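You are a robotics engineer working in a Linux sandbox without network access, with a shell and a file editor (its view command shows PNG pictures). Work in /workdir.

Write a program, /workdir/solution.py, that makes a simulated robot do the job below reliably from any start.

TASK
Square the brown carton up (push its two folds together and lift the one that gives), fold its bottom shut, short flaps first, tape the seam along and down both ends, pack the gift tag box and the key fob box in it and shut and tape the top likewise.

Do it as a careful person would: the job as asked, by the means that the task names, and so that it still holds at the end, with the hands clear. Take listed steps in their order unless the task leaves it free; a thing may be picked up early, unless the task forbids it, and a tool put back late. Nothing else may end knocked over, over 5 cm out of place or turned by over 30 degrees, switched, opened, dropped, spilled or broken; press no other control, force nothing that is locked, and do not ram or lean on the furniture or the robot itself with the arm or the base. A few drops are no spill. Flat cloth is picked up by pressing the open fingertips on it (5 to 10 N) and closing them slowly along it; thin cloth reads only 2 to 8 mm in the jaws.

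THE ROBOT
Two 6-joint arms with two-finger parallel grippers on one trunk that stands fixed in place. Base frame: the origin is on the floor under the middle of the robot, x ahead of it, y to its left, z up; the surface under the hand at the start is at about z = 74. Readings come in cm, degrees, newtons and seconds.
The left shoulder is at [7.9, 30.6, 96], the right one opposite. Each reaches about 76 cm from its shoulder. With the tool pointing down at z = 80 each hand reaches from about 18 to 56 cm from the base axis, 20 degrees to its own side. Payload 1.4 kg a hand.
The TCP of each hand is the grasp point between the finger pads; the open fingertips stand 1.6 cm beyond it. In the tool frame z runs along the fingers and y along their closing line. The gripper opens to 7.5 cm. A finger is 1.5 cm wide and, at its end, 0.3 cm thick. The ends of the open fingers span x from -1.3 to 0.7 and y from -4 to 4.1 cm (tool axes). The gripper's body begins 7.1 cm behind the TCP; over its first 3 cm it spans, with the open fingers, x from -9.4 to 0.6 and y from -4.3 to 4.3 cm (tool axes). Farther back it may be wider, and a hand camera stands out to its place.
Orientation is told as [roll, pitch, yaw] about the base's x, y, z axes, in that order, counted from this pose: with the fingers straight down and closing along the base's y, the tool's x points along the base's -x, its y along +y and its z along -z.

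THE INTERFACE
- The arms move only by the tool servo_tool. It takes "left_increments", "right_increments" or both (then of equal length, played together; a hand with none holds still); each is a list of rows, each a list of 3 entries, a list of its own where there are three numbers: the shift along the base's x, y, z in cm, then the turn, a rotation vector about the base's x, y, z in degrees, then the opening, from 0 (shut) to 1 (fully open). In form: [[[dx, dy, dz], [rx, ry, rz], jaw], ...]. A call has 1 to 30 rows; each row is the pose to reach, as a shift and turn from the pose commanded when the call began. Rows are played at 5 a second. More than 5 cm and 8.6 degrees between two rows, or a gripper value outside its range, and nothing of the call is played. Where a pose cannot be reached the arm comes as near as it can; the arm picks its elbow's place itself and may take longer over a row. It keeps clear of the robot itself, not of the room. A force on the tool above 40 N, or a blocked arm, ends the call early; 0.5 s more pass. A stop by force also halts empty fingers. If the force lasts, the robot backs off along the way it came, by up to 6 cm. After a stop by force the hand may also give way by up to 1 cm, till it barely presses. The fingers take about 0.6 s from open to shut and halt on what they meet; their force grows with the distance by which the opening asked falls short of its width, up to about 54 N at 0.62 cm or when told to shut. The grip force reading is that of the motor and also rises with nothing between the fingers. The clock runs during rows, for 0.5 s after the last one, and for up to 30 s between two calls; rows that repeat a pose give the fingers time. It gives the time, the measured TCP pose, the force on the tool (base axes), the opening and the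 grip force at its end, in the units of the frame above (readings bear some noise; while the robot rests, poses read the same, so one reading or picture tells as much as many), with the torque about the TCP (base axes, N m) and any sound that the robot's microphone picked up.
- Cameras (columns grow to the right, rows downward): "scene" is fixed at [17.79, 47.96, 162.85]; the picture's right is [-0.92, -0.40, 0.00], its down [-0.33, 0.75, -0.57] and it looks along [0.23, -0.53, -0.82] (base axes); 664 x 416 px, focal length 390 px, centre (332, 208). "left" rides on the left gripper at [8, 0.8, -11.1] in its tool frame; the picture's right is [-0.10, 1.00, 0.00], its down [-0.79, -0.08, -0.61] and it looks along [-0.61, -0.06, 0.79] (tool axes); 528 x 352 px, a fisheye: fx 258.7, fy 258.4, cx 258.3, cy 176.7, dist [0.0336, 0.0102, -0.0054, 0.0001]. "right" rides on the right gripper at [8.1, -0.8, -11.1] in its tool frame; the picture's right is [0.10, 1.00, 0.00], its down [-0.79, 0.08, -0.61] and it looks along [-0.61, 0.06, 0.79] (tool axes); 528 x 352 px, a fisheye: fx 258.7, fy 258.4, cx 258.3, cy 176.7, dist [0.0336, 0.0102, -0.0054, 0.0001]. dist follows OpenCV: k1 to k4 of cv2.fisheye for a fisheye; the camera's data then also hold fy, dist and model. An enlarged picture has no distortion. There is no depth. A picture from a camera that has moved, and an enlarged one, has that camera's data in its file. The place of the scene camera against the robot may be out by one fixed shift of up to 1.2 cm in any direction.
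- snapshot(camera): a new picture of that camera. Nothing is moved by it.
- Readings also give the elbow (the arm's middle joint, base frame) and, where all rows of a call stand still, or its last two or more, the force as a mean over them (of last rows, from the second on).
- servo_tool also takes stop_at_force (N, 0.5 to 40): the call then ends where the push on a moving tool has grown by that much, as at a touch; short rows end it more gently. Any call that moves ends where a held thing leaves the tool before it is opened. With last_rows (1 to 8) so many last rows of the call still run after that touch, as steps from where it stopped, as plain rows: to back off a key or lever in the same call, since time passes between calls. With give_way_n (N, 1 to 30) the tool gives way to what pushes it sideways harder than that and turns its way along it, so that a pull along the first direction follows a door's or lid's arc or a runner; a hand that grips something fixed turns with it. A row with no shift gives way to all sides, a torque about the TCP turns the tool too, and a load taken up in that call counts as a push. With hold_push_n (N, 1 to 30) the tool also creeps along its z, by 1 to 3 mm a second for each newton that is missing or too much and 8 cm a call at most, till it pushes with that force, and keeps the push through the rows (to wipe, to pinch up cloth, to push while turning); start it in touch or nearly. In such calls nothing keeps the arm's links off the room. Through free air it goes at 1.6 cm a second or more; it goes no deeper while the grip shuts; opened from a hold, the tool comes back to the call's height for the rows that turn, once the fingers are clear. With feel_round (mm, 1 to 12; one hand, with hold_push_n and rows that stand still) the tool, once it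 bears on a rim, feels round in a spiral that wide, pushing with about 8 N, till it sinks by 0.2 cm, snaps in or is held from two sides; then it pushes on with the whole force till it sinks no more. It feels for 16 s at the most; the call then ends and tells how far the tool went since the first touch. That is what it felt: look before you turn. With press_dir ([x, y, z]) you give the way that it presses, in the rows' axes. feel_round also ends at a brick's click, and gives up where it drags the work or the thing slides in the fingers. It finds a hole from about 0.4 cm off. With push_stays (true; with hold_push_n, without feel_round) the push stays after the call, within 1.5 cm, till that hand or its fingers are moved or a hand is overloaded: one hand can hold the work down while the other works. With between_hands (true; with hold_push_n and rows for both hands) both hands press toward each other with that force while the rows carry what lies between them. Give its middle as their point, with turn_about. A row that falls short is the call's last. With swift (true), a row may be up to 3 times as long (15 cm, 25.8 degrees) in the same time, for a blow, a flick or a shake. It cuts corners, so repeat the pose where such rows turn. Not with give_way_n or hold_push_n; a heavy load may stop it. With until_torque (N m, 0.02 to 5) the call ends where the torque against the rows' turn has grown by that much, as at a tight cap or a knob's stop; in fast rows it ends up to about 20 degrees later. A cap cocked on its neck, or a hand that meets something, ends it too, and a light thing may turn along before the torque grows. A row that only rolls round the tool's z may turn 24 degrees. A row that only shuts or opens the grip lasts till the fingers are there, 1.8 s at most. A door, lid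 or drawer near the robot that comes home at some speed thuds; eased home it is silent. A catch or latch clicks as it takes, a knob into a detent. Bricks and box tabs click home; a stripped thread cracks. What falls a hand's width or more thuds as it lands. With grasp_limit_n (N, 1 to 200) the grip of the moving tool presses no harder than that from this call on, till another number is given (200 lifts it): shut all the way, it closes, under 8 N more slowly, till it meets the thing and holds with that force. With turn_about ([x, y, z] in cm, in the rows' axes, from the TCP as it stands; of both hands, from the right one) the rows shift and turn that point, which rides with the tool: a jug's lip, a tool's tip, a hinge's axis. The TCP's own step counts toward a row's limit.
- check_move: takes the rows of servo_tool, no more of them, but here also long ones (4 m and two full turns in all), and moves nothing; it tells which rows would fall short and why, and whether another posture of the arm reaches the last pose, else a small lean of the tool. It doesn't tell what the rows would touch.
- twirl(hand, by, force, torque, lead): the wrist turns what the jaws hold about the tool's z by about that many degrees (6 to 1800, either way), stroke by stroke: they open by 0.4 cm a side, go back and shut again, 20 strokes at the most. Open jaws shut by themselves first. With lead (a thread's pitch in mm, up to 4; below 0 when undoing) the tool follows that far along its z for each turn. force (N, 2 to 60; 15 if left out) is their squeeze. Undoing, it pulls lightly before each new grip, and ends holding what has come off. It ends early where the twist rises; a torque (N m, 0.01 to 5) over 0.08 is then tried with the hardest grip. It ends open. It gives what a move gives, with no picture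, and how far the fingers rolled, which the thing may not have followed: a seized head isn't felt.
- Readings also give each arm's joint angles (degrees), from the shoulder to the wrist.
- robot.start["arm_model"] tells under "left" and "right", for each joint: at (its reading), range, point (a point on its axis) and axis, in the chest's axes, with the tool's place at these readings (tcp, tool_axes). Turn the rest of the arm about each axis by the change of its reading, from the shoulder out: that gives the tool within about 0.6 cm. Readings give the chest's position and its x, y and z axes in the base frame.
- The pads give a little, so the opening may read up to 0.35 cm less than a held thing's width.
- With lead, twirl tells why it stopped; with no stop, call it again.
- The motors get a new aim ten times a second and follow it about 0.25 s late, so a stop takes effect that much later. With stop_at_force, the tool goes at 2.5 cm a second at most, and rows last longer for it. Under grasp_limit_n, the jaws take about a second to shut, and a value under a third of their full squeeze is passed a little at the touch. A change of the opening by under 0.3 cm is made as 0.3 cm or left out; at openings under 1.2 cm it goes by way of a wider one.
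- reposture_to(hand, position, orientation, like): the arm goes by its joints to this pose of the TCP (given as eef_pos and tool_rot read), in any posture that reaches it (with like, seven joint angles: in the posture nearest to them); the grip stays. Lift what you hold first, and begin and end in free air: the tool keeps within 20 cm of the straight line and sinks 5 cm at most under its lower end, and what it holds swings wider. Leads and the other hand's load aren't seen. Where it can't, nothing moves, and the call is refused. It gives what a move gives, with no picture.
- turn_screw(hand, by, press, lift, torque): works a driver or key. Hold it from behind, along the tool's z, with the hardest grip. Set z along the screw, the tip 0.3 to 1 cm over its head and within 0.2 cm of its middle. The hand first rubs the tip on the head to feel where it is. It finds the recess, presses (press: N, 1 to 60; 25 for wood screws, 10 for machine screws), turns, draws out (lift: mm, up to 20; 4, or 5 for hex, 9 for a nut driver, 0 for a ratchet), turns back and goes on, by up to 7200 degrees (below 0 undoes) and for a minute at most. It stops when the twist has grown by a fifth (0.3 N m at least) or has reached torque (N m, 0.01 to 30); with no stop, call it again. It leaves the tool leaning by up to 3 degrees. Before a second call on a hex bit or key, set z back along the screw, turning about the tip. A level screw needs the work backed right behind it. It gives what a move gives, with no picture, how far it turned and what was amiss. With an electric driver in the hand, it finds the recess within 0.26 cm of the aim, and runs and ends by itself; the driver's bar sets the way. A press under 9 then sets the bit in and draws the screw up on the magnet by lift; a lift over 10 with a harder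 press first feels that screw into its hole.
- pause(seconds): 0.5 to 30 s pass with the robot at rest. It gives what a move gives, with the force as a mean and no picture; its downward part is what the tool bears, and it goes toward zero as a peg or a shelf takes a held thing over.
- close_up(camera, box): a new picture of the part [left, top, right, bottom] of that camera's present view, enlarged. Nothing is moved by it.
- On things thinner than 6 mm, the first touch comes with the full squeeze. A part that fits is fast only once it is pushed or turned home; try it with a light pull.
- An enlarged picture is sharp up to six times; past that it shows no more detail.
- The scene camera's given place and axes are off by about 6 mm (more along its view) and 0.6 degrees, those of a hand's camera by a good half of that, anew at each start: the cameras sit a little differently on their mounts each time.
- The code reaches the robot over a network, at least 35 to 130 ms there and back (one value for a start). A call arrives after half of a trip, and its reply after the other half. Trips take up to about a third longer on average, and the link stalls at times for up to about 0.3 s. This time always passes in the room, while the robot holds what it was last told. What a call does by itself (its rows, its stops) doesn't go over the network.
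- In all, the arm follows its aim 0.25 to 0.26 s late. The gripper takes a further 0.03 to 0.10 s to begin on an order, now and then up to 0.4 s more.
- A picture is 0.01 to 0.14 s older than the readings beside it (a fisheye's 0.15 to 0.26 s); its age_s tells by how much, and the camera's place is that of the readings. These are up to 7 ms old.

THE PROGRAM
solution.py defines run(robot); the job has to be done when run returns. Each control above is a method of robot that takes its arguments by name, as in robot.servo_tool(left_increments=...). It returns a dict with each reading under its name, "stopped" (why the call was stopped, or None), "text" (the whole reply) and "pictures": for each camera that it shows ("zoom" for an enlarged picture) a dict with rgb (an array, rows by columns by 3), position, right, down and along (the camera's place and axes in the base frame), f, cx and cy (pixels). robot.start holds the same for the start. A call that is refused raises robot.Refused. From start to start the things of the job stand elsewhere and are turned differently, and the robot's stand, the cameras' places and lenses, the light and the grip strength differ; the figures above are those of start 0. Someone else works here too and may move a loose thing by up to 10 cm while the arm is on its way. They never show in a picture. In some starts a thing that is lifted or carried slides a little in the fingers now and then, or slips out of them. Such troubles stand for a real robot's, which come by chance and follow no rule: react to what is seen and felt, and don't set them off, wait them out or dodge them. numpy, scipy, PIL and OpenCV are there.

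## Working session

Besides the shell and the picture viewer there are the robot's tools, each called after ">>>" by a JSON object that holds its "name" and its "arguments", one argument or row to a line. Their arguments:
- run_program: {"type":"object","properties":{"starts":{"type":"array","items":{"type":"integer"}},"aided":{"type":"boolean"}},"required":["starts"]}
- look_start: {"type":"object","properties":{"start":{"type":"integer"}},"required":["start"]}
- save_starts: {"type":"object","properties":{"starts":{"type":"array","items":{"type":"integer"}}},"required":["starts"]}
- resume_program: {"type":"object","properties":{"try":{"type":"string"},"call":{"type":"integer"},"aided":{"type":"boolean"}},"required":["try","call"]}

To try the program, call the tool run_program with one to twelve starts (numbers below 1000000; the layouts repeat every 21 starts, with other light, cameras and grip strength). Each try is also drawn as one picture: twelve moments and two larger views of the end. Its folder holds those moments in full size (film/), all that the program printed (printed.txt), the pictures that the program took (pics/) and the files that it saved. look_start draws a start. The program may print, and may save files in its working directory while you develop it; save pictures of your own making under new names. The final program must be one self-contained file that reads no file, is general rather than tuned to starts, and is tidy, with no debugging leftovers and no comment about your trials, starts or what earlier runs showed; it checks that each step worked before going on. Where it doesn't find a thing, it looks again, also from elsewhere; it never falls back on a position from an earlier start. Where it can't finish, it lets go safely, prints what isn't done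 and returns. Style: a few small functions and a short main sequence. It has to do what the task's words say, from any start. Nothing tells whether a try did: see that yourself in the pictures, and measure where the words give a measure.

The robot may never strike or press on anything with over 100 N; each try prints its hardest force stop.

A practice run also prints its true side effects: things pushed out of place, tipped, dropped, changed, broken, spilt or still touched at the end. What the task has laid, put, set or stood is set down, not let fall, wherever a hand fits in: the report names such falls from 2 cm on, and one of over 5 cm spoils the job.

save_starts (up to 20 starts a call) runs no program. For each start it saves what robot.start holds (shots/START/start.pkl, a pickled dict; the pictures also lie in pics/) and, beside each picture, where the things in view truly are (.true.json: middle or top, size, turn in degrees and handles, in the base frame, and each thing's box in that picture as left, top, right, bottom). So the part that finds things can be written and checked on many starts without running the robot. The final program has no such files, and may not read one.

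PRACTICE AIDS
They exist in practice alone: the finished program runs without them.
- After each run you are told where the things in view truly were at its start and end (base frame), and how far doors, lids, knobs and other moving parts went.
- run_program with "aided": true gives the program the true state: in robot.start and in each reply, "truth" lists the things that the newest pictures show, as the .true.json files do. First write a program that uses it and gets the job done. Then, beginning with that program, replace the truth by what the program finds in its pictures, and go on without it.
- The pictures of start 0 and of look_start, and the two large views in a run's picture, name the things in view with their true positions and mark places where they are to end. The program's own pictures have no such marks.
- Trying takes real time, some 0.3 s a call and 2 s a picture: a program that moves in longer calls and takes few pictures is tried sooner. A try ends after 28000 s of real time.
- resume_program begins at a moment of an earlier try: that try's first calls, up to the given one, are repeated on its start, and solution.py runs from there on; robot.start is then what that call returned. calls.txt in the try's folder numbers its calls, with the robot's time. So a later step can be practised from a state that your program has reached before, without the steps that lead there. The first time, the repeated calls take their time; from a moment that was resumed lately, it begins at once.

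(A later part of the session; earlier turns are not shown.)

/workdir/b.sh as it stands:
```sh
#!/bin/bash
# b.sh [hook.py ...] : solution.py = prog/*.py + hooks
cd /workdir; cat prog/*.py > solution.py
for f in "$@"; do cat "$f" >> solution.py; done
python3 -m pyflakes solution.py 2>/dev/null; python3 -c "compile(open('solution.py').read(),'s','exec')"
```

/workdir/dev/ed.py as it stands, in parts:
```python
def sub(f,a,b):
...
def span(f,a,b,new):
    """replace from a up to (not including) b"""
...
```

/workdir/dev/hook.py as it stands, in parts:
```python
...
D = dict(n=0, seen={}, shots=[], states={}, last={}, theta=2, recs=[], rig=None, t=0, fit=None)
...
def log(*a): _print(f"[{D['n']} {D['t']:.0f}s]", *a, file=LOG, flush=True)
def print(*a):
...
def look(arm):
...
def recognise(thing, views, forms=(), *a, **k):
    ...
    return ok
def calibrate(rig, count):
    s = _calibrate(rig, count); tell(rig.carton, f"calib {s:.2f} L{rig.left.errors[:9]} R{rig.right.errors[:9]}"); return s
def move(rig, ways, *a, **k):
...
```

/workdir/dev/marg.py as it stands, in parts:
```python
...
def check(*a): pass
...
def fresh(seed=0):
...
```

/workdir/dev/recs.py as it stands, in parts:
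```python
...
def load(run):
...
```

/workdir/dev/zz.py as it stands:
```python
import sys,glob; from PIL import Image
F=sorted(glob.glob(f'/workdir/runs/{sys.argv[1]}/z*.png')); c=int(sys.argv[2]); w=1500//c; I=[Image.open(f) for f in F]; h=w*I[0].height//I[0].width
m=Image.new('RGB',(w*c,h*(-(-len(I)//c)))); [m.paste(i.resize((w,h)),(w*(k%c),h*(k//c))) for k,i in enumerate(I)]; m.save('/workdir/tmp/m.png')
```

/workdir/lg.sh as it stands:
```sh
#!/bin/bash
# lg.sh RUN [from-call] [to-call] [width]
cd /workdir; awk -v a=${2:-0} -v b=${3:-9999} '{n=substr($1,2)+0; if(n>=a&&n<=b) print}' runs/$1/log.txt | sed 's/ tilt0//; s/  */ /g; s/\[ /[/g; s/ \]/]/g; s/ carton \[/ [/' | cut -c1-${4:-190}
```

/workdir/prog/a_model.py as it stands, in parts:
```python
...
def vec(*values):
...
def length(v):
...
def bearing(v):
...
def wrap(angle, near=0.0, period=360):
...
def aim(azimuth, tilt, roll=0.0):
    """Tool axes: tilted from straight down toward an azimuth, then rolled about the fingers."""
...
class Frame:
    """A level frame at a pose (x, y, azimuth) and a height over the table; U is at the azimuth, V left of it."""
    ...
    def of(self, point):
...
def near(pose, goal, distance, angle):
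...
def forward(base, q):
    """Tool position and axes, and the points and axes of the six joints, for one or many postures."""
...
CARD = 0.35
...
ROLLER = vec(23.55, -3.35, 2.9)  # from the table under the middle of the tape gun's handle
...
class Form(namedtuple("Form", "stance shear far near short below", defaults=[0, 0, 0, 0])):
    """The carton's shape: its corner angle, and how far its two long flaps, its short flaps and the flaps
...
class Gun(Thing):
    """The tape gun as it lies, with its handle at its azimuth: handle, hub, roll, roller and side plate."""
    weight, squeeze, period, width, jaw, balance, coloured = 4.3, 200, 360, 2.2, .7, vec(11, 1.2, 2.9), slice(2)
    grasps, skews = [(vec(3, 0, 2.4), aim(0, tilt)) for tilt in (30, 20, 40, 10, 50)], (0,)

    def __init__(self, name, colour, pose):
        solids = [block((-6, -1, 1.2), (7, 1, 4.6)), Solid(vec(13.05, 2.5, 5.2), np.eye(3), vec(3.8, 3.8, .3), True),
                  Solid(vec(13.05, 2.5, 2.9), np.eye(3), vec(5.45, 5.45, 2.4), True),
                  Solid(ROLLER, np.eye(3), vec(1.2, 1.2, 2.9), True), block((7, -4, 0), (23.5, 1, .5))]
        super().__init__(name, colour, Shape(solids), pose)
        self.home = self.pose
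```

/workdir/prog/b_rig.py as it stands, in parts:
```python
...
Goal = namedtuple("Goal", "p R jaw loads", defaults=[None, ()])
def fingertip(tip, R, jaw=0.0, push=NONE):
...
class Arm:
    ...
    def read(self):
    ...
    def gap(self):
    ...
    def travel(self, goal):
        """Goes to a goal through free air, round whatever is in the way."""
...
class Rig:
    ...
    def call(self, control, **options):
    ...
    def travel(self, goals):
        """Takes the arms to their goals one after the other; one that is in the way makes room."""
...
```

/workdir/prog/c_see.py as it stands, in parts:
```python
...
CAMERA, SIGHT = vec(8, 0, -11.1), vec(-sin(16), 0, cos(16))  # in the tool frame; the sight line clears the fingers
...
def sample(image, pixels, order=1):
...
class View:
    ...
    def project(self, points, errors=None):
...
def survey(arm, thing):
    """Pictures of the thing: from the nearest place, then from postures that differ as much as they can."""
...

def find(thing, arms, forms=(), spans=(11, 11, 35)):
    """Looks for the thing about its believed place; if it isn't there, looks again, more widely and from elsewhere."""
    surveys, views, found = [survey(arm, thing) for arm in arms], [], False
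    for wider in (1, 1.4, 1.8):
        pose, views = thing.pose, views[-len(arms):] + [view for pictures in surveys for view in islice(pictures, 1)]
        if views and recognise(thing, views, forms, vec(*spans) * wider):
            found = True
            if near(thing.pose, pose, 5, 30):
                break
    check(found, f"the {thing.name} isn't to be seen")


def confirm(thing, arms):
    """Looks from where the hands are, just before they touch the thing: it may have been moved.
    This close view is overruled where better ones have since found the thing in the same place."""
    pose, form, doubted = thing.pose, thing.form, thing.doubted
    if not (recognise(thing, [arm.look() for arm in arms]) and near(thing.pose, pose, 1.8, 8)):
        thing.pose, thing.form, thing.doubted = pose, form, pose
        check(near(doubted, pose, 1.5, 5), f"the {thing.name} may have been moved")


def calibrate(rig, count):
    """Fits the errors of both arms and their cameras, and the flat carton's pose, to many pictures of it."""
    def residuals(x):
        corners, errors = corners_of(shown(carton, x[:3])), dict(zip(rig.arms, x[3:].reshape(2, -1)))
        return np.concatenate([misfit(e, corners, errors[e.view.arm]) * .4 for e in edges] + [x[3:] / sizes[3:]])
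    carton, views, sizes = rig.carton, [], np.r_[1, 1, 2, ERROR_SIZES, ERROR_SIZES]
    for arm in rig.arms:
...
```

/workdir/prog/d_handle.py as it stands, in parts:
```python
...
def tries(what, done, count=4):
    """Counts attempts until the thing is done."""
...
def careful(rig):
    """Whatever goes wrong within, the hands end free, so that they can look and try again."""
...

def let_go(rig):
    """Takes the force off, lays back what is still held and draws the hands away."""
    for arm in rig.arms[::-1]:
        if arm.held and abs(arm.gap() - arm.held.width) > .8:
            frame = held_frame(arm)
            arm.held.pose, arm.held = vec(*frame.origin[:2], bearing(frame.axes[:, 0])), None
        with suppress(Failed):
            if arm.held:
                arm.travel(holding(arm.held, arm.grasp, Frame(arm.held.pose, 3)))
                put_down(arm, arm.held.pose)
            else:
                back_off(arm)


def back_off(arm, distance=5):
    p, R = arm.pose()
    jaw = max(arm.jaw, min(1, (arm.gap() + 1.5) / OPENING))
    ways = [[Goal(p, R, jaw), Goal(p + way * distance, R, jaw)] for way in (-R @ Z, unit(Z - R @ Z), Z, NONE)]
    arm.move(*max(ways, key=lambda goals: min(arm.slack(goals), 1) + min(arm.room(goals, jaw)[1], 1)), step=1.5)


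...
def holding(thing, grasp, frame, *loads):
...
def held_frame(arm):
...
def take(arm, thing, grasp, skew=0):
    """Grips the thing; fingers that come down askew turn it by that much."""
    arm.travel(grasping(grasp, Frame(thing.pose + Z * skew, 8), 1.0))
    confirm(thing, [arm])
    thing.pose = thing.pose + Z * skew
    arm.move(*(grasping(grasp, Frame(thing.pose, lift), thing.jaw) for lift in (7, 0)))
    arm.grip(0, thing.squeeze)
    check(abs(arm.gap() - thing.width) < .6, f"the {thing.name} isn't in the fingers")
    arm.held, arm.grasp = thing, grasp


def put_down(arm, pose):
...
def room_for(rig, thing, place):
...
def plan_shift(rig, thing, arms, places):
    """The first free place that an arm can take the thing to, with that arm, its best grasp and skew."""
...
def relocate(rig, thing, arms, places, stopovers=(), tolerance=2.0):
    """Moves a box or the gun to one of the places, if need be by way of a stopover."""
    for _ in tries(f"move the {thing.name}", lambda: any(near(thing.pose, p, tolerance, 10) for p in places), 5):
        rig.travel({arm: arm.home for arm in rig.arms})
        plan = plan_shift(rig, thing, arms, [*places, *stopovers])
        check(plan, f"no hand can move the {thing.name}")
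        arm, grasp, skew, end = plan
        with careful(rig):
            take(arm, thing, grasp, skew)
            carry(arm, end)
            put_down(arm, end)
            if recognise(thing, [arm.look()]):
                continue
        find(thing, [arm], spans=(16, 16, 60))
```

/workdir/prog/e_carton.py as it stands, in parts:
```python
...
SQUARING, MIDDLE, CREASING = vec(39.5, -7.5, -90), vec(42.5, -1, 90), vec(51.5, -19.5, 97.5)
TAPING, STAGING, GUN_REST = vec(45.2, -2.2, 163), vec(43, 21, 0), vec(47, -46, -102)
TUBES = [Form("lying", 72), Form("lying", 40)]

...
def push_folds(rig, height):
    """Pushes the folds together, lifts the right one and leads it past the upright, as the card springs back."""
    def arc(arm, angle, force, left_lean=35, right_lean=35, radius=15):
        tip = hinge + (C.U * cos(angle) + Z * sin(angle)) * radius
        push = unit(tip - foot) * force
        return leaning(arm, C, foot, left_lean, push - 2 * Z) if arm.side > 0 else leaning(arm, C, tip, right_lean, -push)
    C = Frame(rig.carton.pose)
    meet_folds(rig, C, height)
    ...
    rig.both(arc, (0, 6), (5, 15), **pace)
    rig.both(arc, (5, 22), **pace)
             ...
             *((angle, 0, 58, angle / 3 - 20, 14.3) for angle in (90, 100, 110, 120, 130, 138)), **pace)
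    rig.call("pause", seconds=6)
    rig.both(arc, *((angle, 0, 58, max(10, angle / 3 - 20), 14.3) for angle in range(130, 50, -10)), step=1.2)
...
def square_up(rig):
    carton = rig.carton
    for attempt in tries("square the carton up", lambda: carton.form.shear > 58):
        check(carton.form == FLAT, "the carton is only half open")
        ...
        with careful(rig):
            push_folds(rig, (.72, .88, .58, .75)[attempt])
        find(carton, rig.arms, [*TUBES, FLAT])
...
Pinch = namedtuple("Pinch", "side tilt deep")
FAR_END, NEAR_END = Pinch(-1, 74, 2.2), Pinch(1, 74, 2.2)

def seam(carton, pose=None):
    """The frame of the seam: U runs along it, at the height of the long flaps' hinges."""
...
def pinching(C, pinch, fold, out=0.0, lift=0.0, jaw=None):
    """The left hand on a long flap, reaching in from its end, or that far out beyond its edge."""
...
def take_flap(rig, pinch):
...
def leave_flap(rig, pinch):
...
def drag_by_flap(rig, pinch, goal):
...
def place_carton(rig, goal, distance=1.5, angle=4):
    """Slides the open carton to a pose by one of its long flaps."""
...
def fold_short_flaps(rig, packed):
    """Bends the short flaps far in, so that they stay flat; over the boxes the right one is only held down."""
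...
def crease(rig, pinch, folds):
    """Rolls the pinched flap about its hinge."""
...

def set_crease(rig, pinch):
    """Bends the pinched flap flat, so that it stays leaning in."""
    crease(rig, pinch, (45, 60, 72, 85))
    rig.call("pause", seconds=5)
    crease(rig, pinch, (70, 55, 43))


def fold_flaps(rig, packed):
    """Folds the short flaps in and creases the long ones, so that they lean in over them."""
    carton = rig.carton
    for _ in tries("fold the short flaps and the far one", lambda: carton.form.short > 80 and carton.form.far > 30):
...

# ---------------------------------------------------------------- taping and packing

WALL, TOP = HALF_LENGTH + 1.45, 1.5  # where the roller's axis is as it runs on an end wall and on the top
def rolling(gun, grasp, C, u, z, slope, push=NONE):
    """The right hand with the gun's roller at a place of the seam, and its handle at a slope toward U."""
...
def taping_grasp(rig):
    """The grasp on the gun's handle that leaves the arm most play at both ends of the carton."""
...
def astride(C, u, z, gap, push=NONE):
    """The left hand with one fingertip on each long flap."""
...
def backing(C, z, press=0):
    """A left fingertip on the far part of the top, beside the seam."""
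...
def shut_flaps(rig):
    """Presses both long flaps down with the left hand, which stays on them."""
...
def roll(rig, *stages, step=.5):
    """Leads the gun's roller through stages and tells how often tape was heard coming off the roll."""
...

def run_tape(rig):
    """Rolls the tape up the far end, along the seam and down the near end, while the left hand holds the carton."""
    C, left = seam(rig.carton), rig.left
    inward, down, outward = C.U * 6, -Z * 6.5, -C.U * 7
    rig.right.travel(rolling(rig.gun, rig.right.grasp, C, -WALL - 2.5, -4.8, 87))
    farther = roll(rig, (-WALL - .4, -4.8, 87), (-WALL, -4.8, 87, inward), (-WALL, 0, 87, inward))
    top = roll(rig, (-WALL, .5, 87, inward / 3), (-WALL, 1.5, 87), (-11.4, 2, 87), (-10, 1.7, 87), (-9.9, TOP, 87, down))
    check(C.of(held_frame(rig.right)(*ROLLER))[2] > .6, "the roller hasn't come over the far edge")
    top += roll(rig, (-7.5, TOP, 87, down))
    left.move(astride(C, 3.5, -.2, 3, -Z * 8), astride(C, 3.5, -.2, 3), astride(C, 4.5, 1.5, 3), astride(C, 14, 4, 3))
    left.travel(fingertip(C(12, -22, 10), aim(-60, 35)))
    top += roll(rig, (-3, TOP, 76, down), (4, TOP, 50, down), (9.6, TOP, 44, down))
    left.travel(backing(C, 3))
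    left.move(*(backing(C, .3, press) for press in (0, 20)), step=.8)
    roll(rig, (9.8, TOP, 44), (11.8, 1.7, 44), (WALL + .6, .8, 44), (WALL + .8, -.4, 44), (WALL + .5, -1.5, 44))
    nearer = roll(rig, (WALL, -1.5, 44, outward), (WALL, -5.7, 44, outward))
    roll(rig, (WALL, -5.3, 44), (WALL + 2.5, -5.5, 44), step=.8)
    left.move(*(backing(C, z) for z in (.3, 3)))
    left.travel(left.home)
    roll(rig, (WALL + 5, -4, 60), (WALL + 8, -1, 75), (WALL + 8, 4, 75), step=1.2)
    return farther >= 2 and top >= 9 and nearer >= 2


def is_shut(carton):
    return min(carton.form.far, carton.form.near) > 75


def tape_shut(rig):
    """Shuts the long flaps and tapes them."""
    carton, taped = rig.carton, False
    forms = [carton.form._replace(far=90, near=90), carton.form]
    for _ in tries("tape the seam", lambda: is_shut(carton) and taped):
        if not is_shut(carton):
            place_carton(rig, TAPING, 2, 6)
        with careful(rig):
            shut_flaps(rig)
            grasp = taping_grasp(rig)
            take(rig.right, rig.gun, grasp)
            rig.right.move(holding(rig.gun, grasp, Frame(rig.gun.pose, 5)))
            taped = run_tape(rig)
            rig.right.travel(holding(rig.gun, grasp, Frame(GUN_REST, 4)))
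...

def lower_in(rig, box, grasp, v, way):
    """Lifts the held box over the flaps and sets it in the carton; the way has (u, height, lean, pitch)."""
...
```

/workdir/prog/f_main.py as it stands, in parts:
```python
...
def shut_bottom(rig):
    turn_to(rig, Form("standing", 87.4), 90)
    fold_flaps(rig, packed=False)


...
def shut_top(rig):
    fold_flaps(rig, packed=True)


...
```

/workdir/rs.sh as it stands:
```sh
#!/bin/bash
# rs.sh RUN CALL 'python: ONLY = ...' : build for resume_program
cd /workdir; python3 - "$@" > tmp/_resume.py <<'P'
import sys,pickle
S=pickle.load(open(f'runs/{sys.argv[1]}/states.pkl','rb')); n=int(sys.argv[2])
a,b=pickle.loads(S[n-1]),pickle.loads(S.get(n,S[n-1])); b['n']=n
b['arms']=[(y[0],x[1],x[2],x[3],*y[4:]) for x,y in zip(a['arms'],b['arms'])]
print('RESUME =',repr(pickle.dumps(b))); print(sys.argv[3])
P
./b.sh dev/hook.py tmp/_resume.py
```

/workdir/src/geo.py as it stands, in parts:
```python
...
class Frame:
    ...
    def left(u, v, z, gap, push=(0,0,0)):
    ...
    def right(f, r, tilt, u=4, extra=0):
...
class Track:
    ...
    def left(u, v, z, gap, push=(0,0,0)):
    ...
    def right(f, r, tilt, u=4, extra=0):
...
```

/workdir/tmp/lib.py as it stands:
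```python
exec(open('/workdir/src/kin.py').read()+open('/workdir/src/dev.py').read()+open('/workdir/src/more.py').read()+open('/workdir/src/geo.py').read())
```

```bash
cd /workdir && ./lg.sh 111_start25 290 325 150 | grep -E "roller|run_tape.*heard"; cat > tmp/p1.py <<'E'
def probe(rig):
    C=seam(rig.carton); outward=-C.U*7; left=rig.left
    roll(rig,(WALL,-1.5,44,outward))
    for z in np.arange(-1.9,-5.8,-.4):
        roll(rig,(WALL,z,44,outward)); log(z,C.of(held_frame(rig.right)(*ROLLER)),rig.heard)
    roll(rig, (WALL, -5.3, 44), (WALL + 2.5, -5.5, 44), step=.8)
    left.move(*(backing(C, z) for z in (.3, 3)))
    left.travel(left.home)
    roll(rig, (WALL + 5, -4, 60), (WALL + 8, -1, 75), (WALL + 8, 4, 75), step=1.2)
    r=rig.robot.close_up(camera="scene",box=[280,80,440,220]); cv2.imwrite(f"z{D['n']}.png",r["pictures"]["zoom"]["rgb"][:,:,::-1])
    g=rig.right.grasp
    rig.right.travel(holding(rig.gun, g, Frame(GUN_REST, 4)))
    put_down(rig.right, GUN_REST)
    R=aim(-55,25); left.travel(Goal(C(11,0,-4)-R@(SIGHT*27+CAMERA),R,1.0)); rig.call("pause",seconds=.5)
    r=rig.robot.close_up(camera="left",box=[150,0,370,170]); cv2.imwrite(f"z{D['n']}.png",r["pictures"]["zoom"]["rgb"][::-1,::-1,::-1])
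ONLY=[("probe",probe)]; tidy_up=lambda rig:0
E
./rs.sh 111_start25 532 "$(cat tmp/p1.py)"
```

```text
[302 538s] run_tape<tape_shut heard: rip, rip
[302 538s] roller [-12. 0.3 -0.] push [5.8 -1.2 -0.3] axis [0.1 0.4] slope 88 slack 21 [44.5 -2.9 -18.5] z86.6 th
[303 544s] run_tape<tape_shut heard: rip
[304 545s] roller [-9.7 0.3 1.] push [0. 0.1 -6.] axis [0. 0.4] slope 88 slack 25 [44.5 -2.9 -18.5] z86.6 th
[305 547s] run_tape<tape_shut heard: rip
[305 547s] roller [-8.4 0.2 1.1] push [0.4 0.2 -5.9] axis [0.7 0.2] slope 86 slack 32 [44.5 -2.9 -18.5] z86.6 th
[308 560s] run_tape<tape_shut heard: rip, rip, rip
[309 567s] run_tape<tape_shut heard: rip, rip, rip, rip, rip
[310 569s] run_tape<tape_shut heard: rip
[310 569s] roller [9.3 0.3 1.2] push [0.2 0.1 -6.] axis [0.7 0.4] slope 44 slack 36 [44.6 -2.8 -18.4] z86.6 th
[313 582s] roller [13.2 -0. -1.2] push [-2. -2.5 -2.2] axis [-0. -0.3] slope 44 slack 33 [44.6 -2.8 -18.5] z86.6 th
[314 586s] run_tape<tape_shut heard: rip, rip
[314 586s] roller [11.8 -0.3 -4.7] push [-7.4 -0.8 -1.6] axis [1. -1.4] slope 43 slack 25 [44.6 -2.8 -18.4] z86.6 th
[315 589s] roller [14.9 0.2 -5.5] push [-0.3 -0.6 -0.2] axis [0.1 0.2] slope 44 slack 26 [44.6 -2.8 -18.4] z86.6 th
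[318 599s] run_tape<tape_shut heard: snap
[318 599s] roller [20.6 -0.1 4.2] push [-0. -0.2 -0.4] axis [0. -0.4] slope 75 slack 36 [44.6 -2.8 -18.5] z86.6 th
```

>>> {"name": "resume_program", "arguments": {
  "try": "111_start25",
  "call": 532,
  "aided": true
}}

```text
start 25: the program ran to its end; ended at 1070 s after 23 calls; force stops 0; side effects: none; picture: runs/116_start25/film.png
truly, at the start (base frame, cm): brown carton middle [46.0, -15.9, 74.2], turned -81.0 degrees; gift tag box middle [52.9, 2.1, 77.7], turned -98.0 degrees; brown carton inside top [41.6, -16.5, 81.8], turned -81.0 degrees; key fob box middle [57.4, 15.0, 77.0], turned 171.0 degrees; brown carton front bottom flap middle [37.2, -17.2, 74.2], turned to 0.0 degrees (shut 90.0, open 0.0); brown carton left bottom flap middle [37.1, -13.7, 74.8], turned to 0.0 degrees (shut 90.0, open 0.0); brown carton back bottom flap middle [39.5, -32.0, 75.1], turned to 0.0 degrees (shut 90.0, open 0.0); brown carton left wall middle [45.5, -12.4, 74.8], turned to 2.0 degrees (shut 90.0, open 0.0); brown carton back wall middle [48.2, -30.7, 75.1], turned to 178.0 degrees (shut 90.0, open 0.0); brown carton left top flap middle [53.9, -11.1, 74.8], turned to 0.0 degrees (shut 90.0, open 0.0); brown carton front top flap middle [54.8, -14.5, 74.2], turned to 0.0 degrees (shut 90.0, open 0.0); brown carton back top flap middle [57.0, -29.3, 75.1], turned to 0.0 degrees (shut 90.0, open 0.0)
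truly, at the end (base frame, cm): brown carton middle [42.2, -9.6, 79.2], turned 160.0 degrees; blue tape gun middle [46.8, -55.1, 76.9], turned -102.0 degrees; brown carton right top flap middle [37.9, 0.2, 83.6], turned to 95.4 degrees (shut 90.0, open 0.0); brown carton right wall middle [34.3, 1.5, 79.2], turned to 89.2 degrees (shut 90.0, open 0.0); brown carton back top flap middle [46.0, 1.3, 84.3], turned to 90.3 degrees (shut 90.0, open 0.0); brown carton front top flap middle [43.5, -6.0, 84.3], turned to 90.1 degrees (shut 90.0, open 0.0); brown carton right bottom flap middle [37.9, 0.2, 74.7], turned to 92.0 degrees (shut 90.0, open 0.0); brown carton back wall middle [47.3, 4.9, 79.2], turned to 90.8 degrees (shut 90.0, open 0.0); brown carton back bottom flap middle [46.0, 1.3, 74.2], turned to 90.0 degrees (shut 90.0, open 0.0); brown carton left top flap middle [51.7, -4.9, 83.9], turned to 90.0 degrees (shut 90.0, open 0.0); brown carton front bottom flap middle [43.5, -6.0, 74.2], turned to 90.0 degrees (shut 90.0, open 0.0); brown carton left bottom flap middle [51.7, -4.9, 74.5], turned to 89.7 degrees (shut 90.0, open 0.0); brown carton left wall middle [55.3, -6.2, 79.2], turned to 89.2 degrees (shut 90.0, open 0.0)
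truly, parts that move: brown carton front bottom flap turns from 90 (shut) to 0 (open) degrees: 0 at the start, 0 to 90.4 on the way, 90 at the end; brown carton left bottom flap turns from 90 (shut) to 0 (open) degrees: 0 at the start, 0 to 95.7 on the way, 89.7 at the end; brown carton back bottom flap turns from 90 (shut) to 0 (open) degrees: 0 at the start, 0 to 90.5 on the way, 90 at the end; brown carton left wall turns from 90 (shut) to 0 (open) degrees: 2 at the start, 2 to 90.4 on the way, 89.2 at the end; brown carton back wall turns from 90 (shut) to 0 (open) degrees: 178 at the start, 89.6 to 178 on the way, 90.8 at the end; brown carton left top flap turns from 90 (shut) to 0 (open) degrees: 0 at the start, 0 to 97.7 on the way, 90 at the end; brown carton front top flap turns from 90 (shut) to 0 (open) degrees: 0 at the start, -3.7 to 90.3 on the way, 90.1 at the end; brown carton back top flap turns from 90 (shut) to 0 (open) degrees: 0 at the start, 0 to 90.3 on the way, 90.3 at the end
[555] Done.
```

```bash
cd /workdir && ./lg.sh 116_start25 0 999 220; python3 dev/zz.py 116_start25 2
```

```text
[532 0s] ===== probe
[533 1032s] probe heard: rip
[534 1033s] -1.9 [11.5 0.6 -1.3] []
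[535 1034s] probe heard: rip
[535 1034s] -2.3 [11.5 0.5 -1.6] ['rip']
[536 1035s] -2.6999999999999997 [11.5 0.5 -1.9] []
[537 1035s] -3.0999999999999996 [11.5 0.4 -2.3] []
[538 1036s] -3.4999999999999996 [11.5 0.4 -2.8] []
[539 1037s] -3.8999999999999995 [11.5 0.4 -3.1] []
[540 1038s] probe heard: rip
[540 1038s] -4.299999999999999 [11.5 0.4 -3.6] ['rip']
[541 1039s] -4.699999999999999 [11.5 0.4 -4.] []
[542 1040s] -5.1 [11.5 0.3 -4.4] []
[543 1040s] probe heard: snap, rip
[543 1040s] -5.499999999999999 [11.5 0.4 -4.8] ['snap', 'rip']
[547 1054s] probe heard: snap
[555 1070s] Done.
```

View /workdir/tmp/m.png

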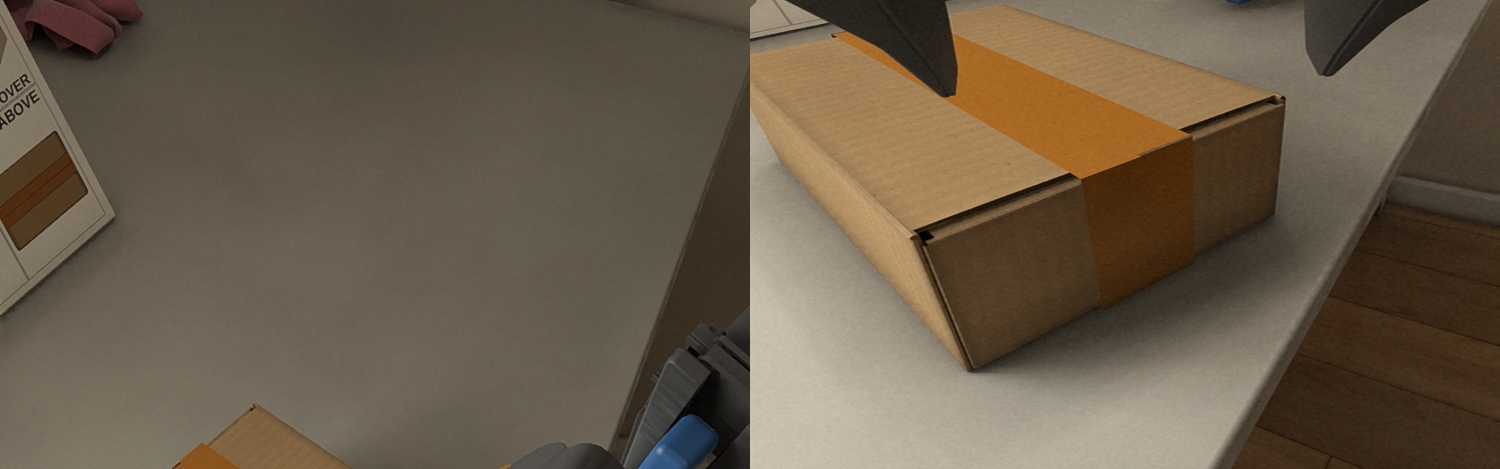

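```bash
cd /workdir && ./lg.sh 111_start21 46 112 330; ./lg.sh 113_start21 0 999 300;  ./lg.sh 114_start21 0 999 400; sed -n 60,95p runs/111_start21/calls.txt | cut -c1-150
```

```text
[46 60s] find<find_things #3 71/1.00 d2.6 fob [57.4 9.1 -31.3] err [-0.3 0.4 -0.3] z77.0
[46 60s] ===== making room
[53 74s] confirm<take #4 77/1.00 d0.2 fob [57.2 9.1 -32.6] err [-0.5 0.4 -1.6] z77.0
[61 89s] relocate<set_boxes_aside #5 78/1.00 d0.2 fob [60.3 21.5 -12.4] err [-0.7 0.4 -1.4] z77.0
[68 101s] confirm<take #6 34/0.50 d0.8 tag [64. -5.9 36.8] err [0.4 -0.6 -2.2] z77.7
[73 116s] grip<put_down right hand out of reach, approached as far as the arm can: row 1 (row 1: the arm can't take that pose from this posture; short by 0.0 cm and 5.0 degre
[73 116s] Trouble: right hand out of reach, approached as far as the arm can: row 1 (row 1: the arm can't take that pose from this posture; short by 0.0 cm and 5.0 degrees)
[80 123s] find<relocate #7 52/0.70 d1.9 tag [51.7 12.7 -0.7] err [1.3 0.1 -2.7] z77.7
[85 132s] confirm<take #8 70/1.00 d1.7 tag [50.1 13. 1.] err [-0.3 0.4 -1.] z77.7
[90 145s] grip<put_down left hand out of reach, approached as far as the arm can: row 1 (row 1: the arm can't take that pose from this posture; short by 0.0 cm and 3.0 degree
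[90 145s] Trouble: left hand out of reach, approached as far as the arm can: row 1 (row 1: the arm can't take that pose from this posture; short by 0.0 cm and 3.0 degrees)
[97 152s] find<relocate #9 80/1.00 d1.3 tag [59.7 12.4 -12.6] err [-0.4 0.4 -0.6] z77.7
[101 160s] confirm<slide #10 114/0.74 d0.6 [44.4 -33.1 -102.9] err [0.4 -0. -1.6] z74.6 th2 
[103 172s] slide r miss[-0.1 -0.1 -0.3] [39.9 -10.4 -103.3] z74.6 th2 
[109 178s] find<lay_out #11 153/0.61 d2.5 [40. -9.9 -105.4] err [0.1 0.4 -2.1] z74.6 th2 
[71 0s] ===== probe
[72 0s] start read [47.6 13.8 83.4] order [47.6 14.3 83.8] model [49.4 12.2 82.4] {'name': 'gift tag box', 'centre': [49.8, 12.0, 77.9], 'size': [5.2, 12.5, 7.5], 'yaw': -88.0, 'tilt': 3, 'foot_top_z': [74.0, 81.7]}
[74 113s] 1.2 read [47.6 13.9 83.4] order [47.6 14.3 83.1] model [49.4 12.2 82.4] {'name': 'gift tag box', 'centre': [49.9, 12.1, 77.9], 'size': [5.2, 12.5, 7.5], 'yaw': -88.0, 'tilt': 3, 'foot_top_z': [74.0, 81.7]}
[76 114s] 0.5 read [47.8 14.2 83.4] order [47.6 14.3 82.4] model [49.6 12.5 82.3] {'name': 'gift tag box', 'centre': [50.1, 12.4, 77.8], 'size': [5.2, 12.5, 7.5], 'yaw': -88.0, 'tilt': 2, 'foot_top_z': [74.0, 81.7]}
[78 115s] 0 read [48. 14.3 83.3] order [47.6 14.3 81.9] model [49.7 12.6 82.2] {'name': 'gift tag box', 'centre': [50.2, 12.6, 77.8], 'size': [5.2, 12.5, 7.5], 'yaw': -88.0, 'tilt': 1, 'foot_top_z': [74.0, 81.6]}
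[80 116s] -0.5 read [48.1 14.5 83.3] order [47.6 14.3 81.4] model [49.9 12.8 82.2] {'name': 'gift tag box', 'centre': [50.4, 12.8, 77.8], 'size': [5.2, 12.5, 7.5], 'yaw': -88.0, 'tilt': 1, 'foot_top_z': [74.0, 81.6]}
[82 117s] unloaded read [48.2 14.4 83.2] order [46.9 13.7 80.2] model [50. 12.8 82.1] {'name': 'gift tag box', 'centre': [50.4, 12.8, 77.8], 'size': [5.2, 12.5, 7.5], 'yaw': -88.0, 'tilt': 0, 'foot_top_z': [74.0, 81.5]}
[82 117s] Done.
[71 0s] ===== probe
[75 117s] unloaded read [47.8 14.1 83.2] order [46.9 13.7 80.2] model [49.6 12.5 82.1] {'name': 'gift tag box', 'centre': [50.1, 12.3, 77.8], 'size': [5.2, 12.5, 7.5], 'yaw': -88.0, 'tilt': 2, 'foot_top_z': [74.0, 81.7]}
[78 120s] open read [47.3 13.8 81.4] order [46.9 13.7 80.2] model [49. 12.1 80.3] {'name': 'gift tag box', 'centre': [50.1, 12.3, 77.7], 'size': [5.2, 12.5, 7.5], 'yaw': -88.0, 'tilt': 0, 'foot_top_z': [74.0, 81.5]}
[78 120s] Done.
60 89.2 s pause
61 89.3 s snapshot
62 93.0 s servo_tool
63 93.8 s servo_tool
64 95.1 s servo_tool
65 95.9 s servo_tool
66 100.0 s servo_tool
67 101.2 s pause
68 101.3 s snapshot
69 104.5 s servo_tool
70 107.1 s servo_tool
71 112.0 s servo_tool
72 114.2 s servo_tool
73 115.7 s servo_tool
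74 116.6 s reposture_to
75 118.2 s servo_tool
76 119.1 s reposture_to
77 120.7 s servo_tool
78 122.0 s servo_tool
79 123.1 s pause
80 123.2 s snapshot
81 126.9 s servo_tool
82 128.0 s servo_tool
83 131.2 s servo_tool
84 132.3 s pause
85 132.5 s snapshot
86 135.3 s servo_tool
87 138.0 s servo_tool
88 140.9 s servo_tool
89 143.2 s servo_tool
90 144.7 s servo_tool
91 145.5 s reposture_to
92 147.1 s servo_tool
93 148.0 s reposture_to
94 149.8 s servo_tool
95 151.2 s servo_tool
```

```bash
cd /workdir && grep -l "left the tool" runs/*/log.txt | tail -20; grep -h "left the tool" runs/*/log.txt | grep STOP | cut -c1-120; ./lg.sh 111_start21 528 562 220; grep -i -E "fell|fall|drop|slip" runs/111_start2[12]/*.txt runs/10*/result* 2>/dev/null | cut -c1-300 | head; ls runs/111_start21
```

```text
runs/103_start27/log.txt
runs/111_start21/log.txt
runs/111_start22/log.txt
runs/111_start25/log.txt
[255 458s] STOP travel<run_tape stopped in row 7 (right hand): the held thing left the tool; the commanded pose is now t
[533 1042s] STOP run_tape<tape_shut stopped in row 13 (left hand): the held thing left the tool; the commanded pose is n
[535 1048s] STOP travel<let_go stopped in row 17 (right hand): the held thing left the tool; the commanded pose is now t
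[381 761s] STOP put_down<tape_shut stopped in row 1 (right hand): the held thing left the tool; the commanded pose is no
[259 466s] STOP shut_flaps<tape_shut stopped in row 22 (left hand): the held thing left the tool; the commanded pose is 
[529 1029s] roller [-12.1 0.1 -0.6] push [5.8 0.8 1.2] axis [-0.3 0.4] slope 88 slack 38 [44.8 -0.3 151.] z79.2 th
[531 1037s] roller [-9.9 0.6 0.7] push [0.2 0.3 -5.2] axis [0.5 1.1] slope 87 slack 43 [44.8 -0.3 151.1] z79.2 th
[532 1038s] roller [-8.4 0.6 0.6] push [0.7 0.2 -4.9] axis [1. 1.1] slope 86 slack 51 [44.8 -0.3 151.1] z79.2 th
[533 1042s] STOP run_tape<tape_shut stopped in row 13 (left hand): the held thing left the tool; the commanded pose is now the measured one
[533 1042s] MOVED gift tag box [50.7 -3.5 55.] [51.7 -2.1 44.] run_tape<tape_shut
[533 1042s] MOVED key fob box [44.8 -0.5 237.] [46.5 2. 225.] run_tape<tape_shut
[533 1042s] Trouble: stopped in row 13 (left hand): the held thing left the tool; the commanded pose is now the measured one
[535 1048s] STOP travel<let_go stopped in row 17 (right hand): the held thing left the tool; the commanded pose is now the measured one
[535 1048s] MOVED gift tag box [51.7 -2.1 44.] [51.5 -3.6 37.] travel<let_go
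[541 1054s] NOT FOUND find<tape_shut #61 0/0.00 d0.0 gun [47.1 -46.3 -101.8] err [-12.2 -21.3 15.2] 
[545 1064s] NOT FOUND find<tape_shut #62 12/0.19 d0.0 gun [47.1 -46.3 -101.8] err [-12.2 -21.3 15.2] 
[548 1069s] find<tape_shut #63 34/0.83 d24.7 gun [62.7 -27.2 -136.6] err [3.4 -2.2 -19.6] 
[554 1080s] find<tape_shut #64 198/0.68 d2.9 st91,41,26,99 [46.8 1.1 135.5] err [-0.1 -0.2 2.7] z79.2 th89 FB90 FT21 RB92 RT96 BB90 BT43 LB90 LT86
[556 1087s] Trouble: no hand can move the tape gun
[560 1092s] Trouble: no hand can move the tape gun
[562 1096s] Not done: taping the top
calls.txt
data.pkl
film
film.png
log.txt
pics
printed.txt
solution.py
states.pkl
```

```bash
cd /workdir && ./lg.sh 103_start27 240 300 200; python3 - <<'E'
exec(open('/workdir/dev/lib.py').read())
for run,n in (('103_start27',255),('111_start21',535),('111_start22',381)):
    st,shots,T,recs=pickle.load(open(f'/workdir/runs/{run}/data.pkl','rb'))
    S=pickle.load(open(f'/workdir/runs/{run}/states.pkl','rb'))
    for k in (n-2,n-1,n,n+1):
        s=pickle.loads(S[k]); q=s['arms'][1][1]; print(run,k,forward(vec(6,-30,96),q)[0],s['arms'][1][5],s['things']['tape gun'][0])
E
```

```text
[241 428s] find<fold_flaps #21 300/0.91 d0.5 st88,58,44,98 [45. -1.8 161.5] err [-0. -0.1 0.2] z86.6 th87 FB43 RB96 BB46 LB96
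[241 428s] ===== taping the bottom
[244 432s] confirm<shut_flaps #22 106/0.89 d0.2 st88,47,45,98 [45.1 -1.6 161.3] err [0.1 0. -0.1] z86.6 th87 FB43 RB96 BB46 LB96
[245 439s] shut_flaps l miss[-0.5 0.3 -0.4] [45. -1.6 -18.7] z86.6 th87 FB90 RB96 BB90 LB96
[248 440s] find<shut_flaps #23 124/0.87 d0.0 st88,90,91,99 [45.1 -1.6 161.1] err [0.1 0. -0.2] z86.6 th87 FB90 RB96 BB90 LB96
[251 445s] confirm<take #24 93/0.89 d0.3 gun [46.8 -46.6 -101.7] err [-0.1 -0.6 0.3] 
[255 458s] STOP travel<run_tape stopped in row 7 (right hand): the held thing left the tool; the commanded pose is now the measured one
[255 458s] travel<run_tape heard: thud
[255 458s] Trouble: stopped in row 7 (right hand): the held thing left the tool; the commanded pose is now the measured one
[260 465s] find<tape_shut #25 50/0.83 d12.6 gun [38.3 -37.4 -101.9] err [3.8 -0. -15.9] 
[266 472s] find<tape_shut #26 238/0.82 d1.9 st87,62,54,98 [46.4 -3. 161.6] err [0.1 -0.2 -0.2] z86.6 th87 FB53 RB96 BB53 LB95
[269 476s] confirm<shut_flaps #27 65/0.98 d0.2 st87,55,54,99 [46.6 -2.8 161.9] err [0.3 -0. 0.1] z86.6 th87 FB53 RB96 BB53 LB95
[270 483s] shut_flaps l miss[0.7 -1. 1.4] [46.4 -2.5 -18.4] z86.6 th87 FB74 RB96 BB57 LB95
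[270 483s] Trouble: the long flaps don't go down
[275 491s] find<tape_shut #28 82/0.89 d4.0 gun [34.3 -38. -85.6] err [-0.2 -0.6 0.4] 
[281 498s] find<tape_shut #29 232/0.85 d0.9 st87,62,54,98 [46.9 -1.9 161.2] err [0.2 -0.2 0.7] z86.6 th88 FB53 RB96 BB53 LB95
[284 503s] confirm<shut_flaps #30 60/0.98 d0.1 st87,55,54,99 [46.8 -2. 160.9] err [0.2 -0.3 0.4] z86.6 th88 FB53 RB96 BB53 LB95
[285 510s] shut_flaps l miss[0.6 -0.8 1.2] [46.7 -1.6 -19.4] z86.6 th87 FB76 RB96 BB54 LB95
[285 510s] Trouble: the long flaps don't go down
[290 518s] find<tape_shut #31 79/0.83 d0.1 gun [34.4 -38.1 -85.7] err [-0.1 -0.7 0.3] 
[296 524s] find<tape_shut #32 233/0.88 d1.1 st87,61,54,99 [47.3 -1. 161.1] err [0.2 -0.2 0.9] z86.6 th88 FB53 RB95 BB53 LB95
[296 524s] Trouble: it didn't work to tape the seam
103_start27 253 [ 47.17 -50.17  82.98] tape gun [  46.85  -46.64 -101.68]
103_start27 254 [ 62.48  -6.45 110.79] tape gun [  46.85  -46.64 -101.68]
103_start27 255 [ 43.34 -38.66  95.86] None [  46.85  -46.64 -101.68]
103_start27 256 [ 43.34 -38.66  95.86] None [  46.85  -46.64 -101.68]
111_start21 533 [ 52.61  -4.94 107.23] tape gun [  47.05  -46.31 -101.77]
111_start21 534 [ 47.02 -50.55  82.24] tape gun [  47.05  -46.31 -101.77]
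111_start21 535 [ 53.03 -41.12  95.18] tape gun [  47.05  -46.31 -101.77]
111_start21 536 [ 53.03 -41.12  95.18] tape gun [  47.05  -46.31 -101.77]
111_start22 379 [ 47.08 -50.03  82.54] tape gun [  46.78  -46.41 -100.98]
111_start22 380 [ 46.47 -48.83  76.73] tape gun [  46.78  -46.41 -100.98]
111_start22 381 [ 47.04 -49.78  81.92] None [  47.69  -47.12 -102.25]
111_start22 382 [ 47.08 -48.7   86.81] None [  47.69  -47.12 -102.25]
```

```bash
cd /workdir && cat > tmp/e1.py <<'E'
exec(open('/workdir/dev/ed.py').read())
span('c','def find(thing, arms','def calibrate','''def find(thing, arms, forms=(), spans=(11, 11, 35)):
    """Looks for the thing about its believed place; if it isn't there, looks again, more widely and from elsewhere."""
    surveys, views, found = [survey(arm, thing) for arm in arms], [], False
    for wider in (1, 1.4, 1.8, 1.8):
        pose, views = thing.pose, views[-len(arms):] + [view for pictures in surveys for view in islice(pictures, 1)]
        if views and recognise(thing, views, forms, vec(*spans) * wider):
            found = True
            if near(thing.pose, pose, 5, 30):
                break
    check(found, f"the {thing.name} isn't to be seen")
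    return views


def confirm(thing, arms):
    """Looks from where the hands are, just before they touch the thing, as it may have been moved, and tells
    where it seems to be. This close view is overruled where better ones have since found it in the same place."""
    pose, form, doubted = thing.pose, thing.form, thing.doubted
    found = recognise(thing, [arm.look() for arm in arms])
    seen, thing.pose, thing.form = thing.pose, pose, form
    if found and near(seen, pose, 2.1, 11):
        return seen
    thing.doubted = pose
    check(near(doubted, pose, 1.5, 5), f"the {thing.name} may have been moved")
    return pose


''')
sub('d','''    confirm(thing, [arm])
    thing.pose = thing.pose + Z * skew
''','''    thing.pose = confirm(thing, [arm]) + Z * skew
''')
span('d','def let_go(rig)','def back_off','''def let_go(rig):
    """Takes the force off, lays back what is still held and draws the hands away."""
    for arm in rig.arms[::-1]:
        for _ in range(3):
            if arm.held and abs(arm.gap() - arm.held.width) > .8:
                frame = held_frame(arm)
                arm.held.pose, arm.held = vec(*frame.origin[:2], bearing(frame.axes[:, 0])), None
            with suppress(Failed):
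                if arm.held:
                    arm.travel(holding(arm.held, arm.grasp, Frame(arm.held.pose, 3)))
                    put_down(arm, arm.held.pose)
                else:
                    back_off(arm)
                break


''')
sub('d','spans=(16, 16, 60)','spans=(16, 16, 100)')
sub('a','''    grasps, skews = [(vec(3, 0, 2.4), aim(0, tilt)) for tilt in (30, 20, 40, 10, 50)], (0,)
''','''    grasps = [(vec(3, 0, 2.4), aim(way, tilt))
              for way, tilts in ((0, (30, 20, 40, 10, 50, 0)), (180, (0, -15, 15, 30))) for tilt in tilts]
    skews = (0,)
''')
sub('e','Pinch(1, 74, 2.2)','Pinch(1, 77, 1.9)')
sub('e','''    rig.call("pause", seconds=6)''','''    rig.call("pause", seconds=12)''')
sub('e','carton.form.shear > 58','carton.form.shear > 45')
sub('e','(.72, .88, .58, .75)','(.8, .92, .66, .85)')
span('e','def set_crease','def fold_flaps','''def set_crease(rig, pinch):
    """Bends the pinched flap flat, so that it stays leaning in, and tells whether it went all the way."""
    crease(rig, pinch, (45, 60, 72, 85))
    flat = length(rig.left.pose()[0] - pinching(seam(rig.carton), pinch, 85).p) < 2.5
    rig.call("pause", seconds=5)
    crease(rig, pinch, (70, 55, 43))
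    return flat


''')
span('e','def fold_flaps','# ---------------------------------------------------------------- taping','''def fold_far_flap(rig, packed):
    """Folds the short flaps in and creases the far flap, which then keeps them down."""
    carton, creased = rig.carton, False
    for _ in tries("fold the short flaps and the far one", lambda: creased and carton.form.far > 25):
        place_carton(rig, MIDDLE, 2, 4)
        with careful(rig):
            if carton.form.short < 80 or packed and carton.form.far < 25:
                fold_short_flaps(rig, packed)
                find(carton, [rig.left], [carton.form, carton.form._replace(short=40)])
                check(carton.form.short > 80, "a short flap has sprung up")
            take_flap(rig, FAR_END)
            crease(rig, FAR_END, (15, 32))
            back_off(rig.right, 9)
            rig.right.travel(rig.right.home)
            drag_by_flap(rig, FAR_END, CREASING)
            creased = set_crease(rig, FAR_END)
            leave_flap(rig, FAR_END)
        find(carton, rig.arms, [carton.form._replace(far=fold) for fold in (40, 5)])


def fold_near_flap(rig):
    """Creases the near flap, holding it so near its end that the fingers pass the far one."""
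    carton, creased = rig.carton, False
    for attempt in tries("crease the near flap", lambda: creased and carton.form.near > 25):
        pinch = NEAR_END._replace(deep=NEAR_END.deep + (0, -.5, .5, -.8)[attempt])
        with careful(rig):
            rig.right.travel(rig.right.home)
            take_flap(rig, pinch)
            drag_by_flap(rig, pinch, CREASING)
            crease(rig, pinch, (15, 30))
            creased = set_crease(rig, pinch)
            if creased:
                drag_by_flap(rig, pinch, TAPING)
            leave_flap(rig, pinch)
        find(carton, rig.arms, [carton.form._replace(near=fold) for fold in (40, 5)])


''')
sub('f','''    fold_flaps(rig, packed=False)
''','''    fold_far_flap(rig, packed=False)
    fold_near_flap(rig)
''')
sub('f','''    fold_flaps(rig, packed=True)
''','''    fold_far_flap(rig, packed=True)
    fold_near_flap(rig)
''')
span('e','def run_tape','def lower_in','''def run_tape(rig):
    """Rolls the tape up the far end, along the seam and down the near end, while the left hand holds the carton."""
    C, left = seam(rig.carton), rig.left
    inward, down, outward = C.U * 6, -Z * 6.5, -C.U * 7
    rig.right.travel(rolling(rig.gun, rig.right.grasp, C, -WALL - 2.5, -4.4, 87))
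    farther = roll(rig, (-WALL - .4, -4.4, 87), (-WALL, -4.4, 87, inward)) + roll(rig, (-WALL, 0, 87, inward))
    top = roll(rig, (-WALL, .5, 87, inward / 3), (-WALL, 1.5, 87), (-11.4, 2, 87), (-10.4, 1.7, 87), (-10.3, TOP, 87, down))
    check(C.of(held_frame(rig.right)(*ROLLER))[2] > .5, "the roller hasn't come over the far edge")
    top += roll(rig, (-7.5, TOP, 87, down))
    left.move(astride(C, 3.5, -.2, 3, -Z * 8), astride(C, 3.5, -.2, 3), astride(C, 4.5, 1.5, 3), astride(C, 14, 4, 3))
    left.travel(fingertip(C(12, -22, 10), aim(-60, 35)))
    top += roll(rig, (-3, TOP, 76, down), (4, TOP, 50, down), (10.2, TOP, 44, down))
    left.travel(backing(C, 3))
    left.move(*(backing(C, .3, press) for press in (0, 20)), step=.8)
    roll(rig, (10.3, TOP, 44), (11.8, 1.7, 44), (WALL + .6, .8, 44), (WALL + .8, -.4, 44), (WALL + .5, -1.1, 44))
    nearer = 0
    for z in (-1.1, -4.4, -4.9, -5.4, -5.8):
        nearer += roll(rig, (WALL, z, 44, outward))
        if nearer >= 3 and z < -4:
            break
    roll(rig, (WALL, z + .4, 44), (WALL + 2.5, z, 44), step=.8)
    left.move(*(backing(C, z) for z in (.3, 3)))
    left.travel(left.home)
    roll(rig, (WALL + 5, -4, 60), (WALL + 8, -1, 75), (WALL + 8, 4, 75), step=1.2)
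    return farther >= 2 and top >= 9 and nearer >= 2


def shows_tape(view, carton):
    """Whether the seam is more strongly coloured than the card on both sides of it."""
    C, saturation = seam(carton), cv2.cvtColor(view.rgb, cv2.COLOR_RGB2HSV)[..., 1]
    lines = np.array([np.linspace(C(-9, v, CARD), C(9, v, CARD), 10) for v in (0, -5, 5)])
    middle, *sides = np.median(sample(saturation, view.project(lines)), axis=1)
    return middle > 1.35 * max(sides)


def tape_shut(rig):
    """Shuts the long flaps and tapes them."""
    carton, heard, seen = rig.carton, False, False
    shut, ajar = carton.form._replace(far=90, near=90), carton.form
    for _ in tries("tape the seam", lambda: heard and seen):
        if min(carton.form.far, carton.form.near) < 75:
            place_carton(rig, TAPING, 2, 6)
        with careful(rig):
            shut_flaps(rig)
            grasp = taping_grasp(rig)
            take(rig.right, rig.gun, grasp)
            rig.right.move(holding(rig.gun, grasp, Frame(rig.gun.pose, 5)))
            heard = run_tape(rig)
            rig.right.travel(holding(rig.gun, grasp, Frame(GUN_REST, 4)))
            put_down(rig.right, GUN_REST)
        find(rig.gun, [rig.right], spans=(11, 11, 100))
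        relocate(rig, rig.gun, [rig.right], [GUN_REST], GUN_STOPOVERS, tolerance=4)
        seen = any(shows_tape(view, carton) for view in find(carton, rig.arms, [shut, ajar]))
        if seen:
            carton.form = shut


''')
sub('e','''TUBES = [''','''GUN_STOPOVERS = [(48, y, azimuth) for y in (-38, -30) for azimuth in (-45, 0, -150, 180, 45)]
TUBES = [''')
E
python3 tmp/e1.py; ./b.sh; cat > tmp/g1.py <<'E'
exec(open('/workdir/dev/marg.py').read())
rig,rng=fresh(0)
rig.carton.pose=TAPING.copy(); rig.carton.form=Form('standing',88,45,45,98); rig.tags.pose=vec(61,12.5,-12); rig.fobs.pose=vec(60.5,21.5,-12)
n=d=s=0
while n<40:
    p=vec(rng.uniform(35,63),rng.uniform(-52,-12),rng.uniform(-180,180)); rig.gun.pose=p
    if room_for(rig,rig.gun,p)<0: continue
    n+=1; hops=[]
    for k in range(3):
        plan=plan_shift(rig,rig.gun,[rig.right],[GUN_REST,*GUN_STOPOVERS])
        if not plan: hops.append(None); break
        rig.gun.pose=plan[3]; hops.append(plan[3])
        if near(plan[3],GUN_REST,1,1) and abs(wrap(plan[3][2]-GUN_REST[2]))<5: break
    print(p,hops)
E
python3 tmp/g1.py
```

```text
[  52.83  -41.21 -165.25] [array([  47.,  -46., -102.])]
[ 35.46 -19.47 148.59] [array([ 47., -46., 258.])]
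[ 51.99 -22.82  15.7 ] [array([  47.,  -46., -102.])]
[  61.18  -19.37 -179.01] [array([  47.,  -46., -102.])]
[ 59.01 -50.66  82.68] [None]
[ 39.92 -17.47  14.93] [array([  47.,  -46., -102.])]
[  43.39  -35.09 -169.8 ] [array([  47.,  -46., -102.])]
[ 52.23 -36.65 179.  ] [array([ 47., -46., 258.])]
[ 62.46 -24.58  54.17] [array([  47.,  -46., -102.])]
[  54.28  -36.44 -131.37] [array([  47.,  -46., -102.])]
[ 55.2  -30.99 -68.31] [array([  47.,  -46., -102.])]
[ 45.02 -29.14 -64.13] [array([  47.,  -46., -102.])]
[ 51.64 -38.48 -39.02] [array([  47.,  -46., -102.])]
[ 59.93 -42.91  44.35] [array([  47.,  -46., -102.])]
[  41.7   -16.94 -158.92] [array([  47.,  -46., -102.])]
[ 44.41 -45.99 -17.88] [array([  47.,  -46., -102.])]
[  57.3   -42.77 -161.27] [array([  47.,  -46., -102.])]
[  46.33  -44.06 -147.33] [array([  47.,  -46., -102.])]
[ 51.25 -40.05  61.92] [array([  47.,  -46., -102.])]
[ 40.59 -14.32 -48.56] [None]
[ 37.95 -26.84 153.78] [array([ 47., -46., 258.])]
[ 47.33 -13.82  -0.04] [None]
[ 46.91 -27.19 178.23] [array([ 47., -46., 258.])]
[ 61.57 -33.6   92.78] [None]
[ 48.93 -30.83 102.88] [array([ 47., -46., 258.])]
[ 46.61 -22.62  76.01] [array([  47.,  -46., -102.])]
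[ 61.1  -47.4   82.45] [None]
[  60.97  -13.28 -174.71] [None]
[ 58.03 -32.8  -96.35] [None]
[ 57.45 -15.06 -84.19] [None]
[ 50.09 -34.29 155.17] [array([ 47., -46., 258.])]
[  35.79  -23.23 -174.24] [array([  47.,  -46., -102.])]
[ 56.22 -31.49 154.48] [array([ 47., -46., 258.])]
[  36.85  -18.35 -155.99] [array([  47.,  -46., -102.])]
[ 44.64 -34.79 167.78] [array([ 47., -46., 258.])]
[ 50.74 -41.65 -93.  ] [array([  47.,  -46., -102.])]
[  59.87  -42.97 -135.16] [array([  47.,  -46., -102.])]
[ 43.07 -28.56  19.47] [array([  47.,  -46., -102.])]
[ 57.67 -29.58 -76.17] [array([  47.,  -46., -102.])]
[ 61.85 -37.22  18.94] [array([  47.,  -46., -102.])]
```

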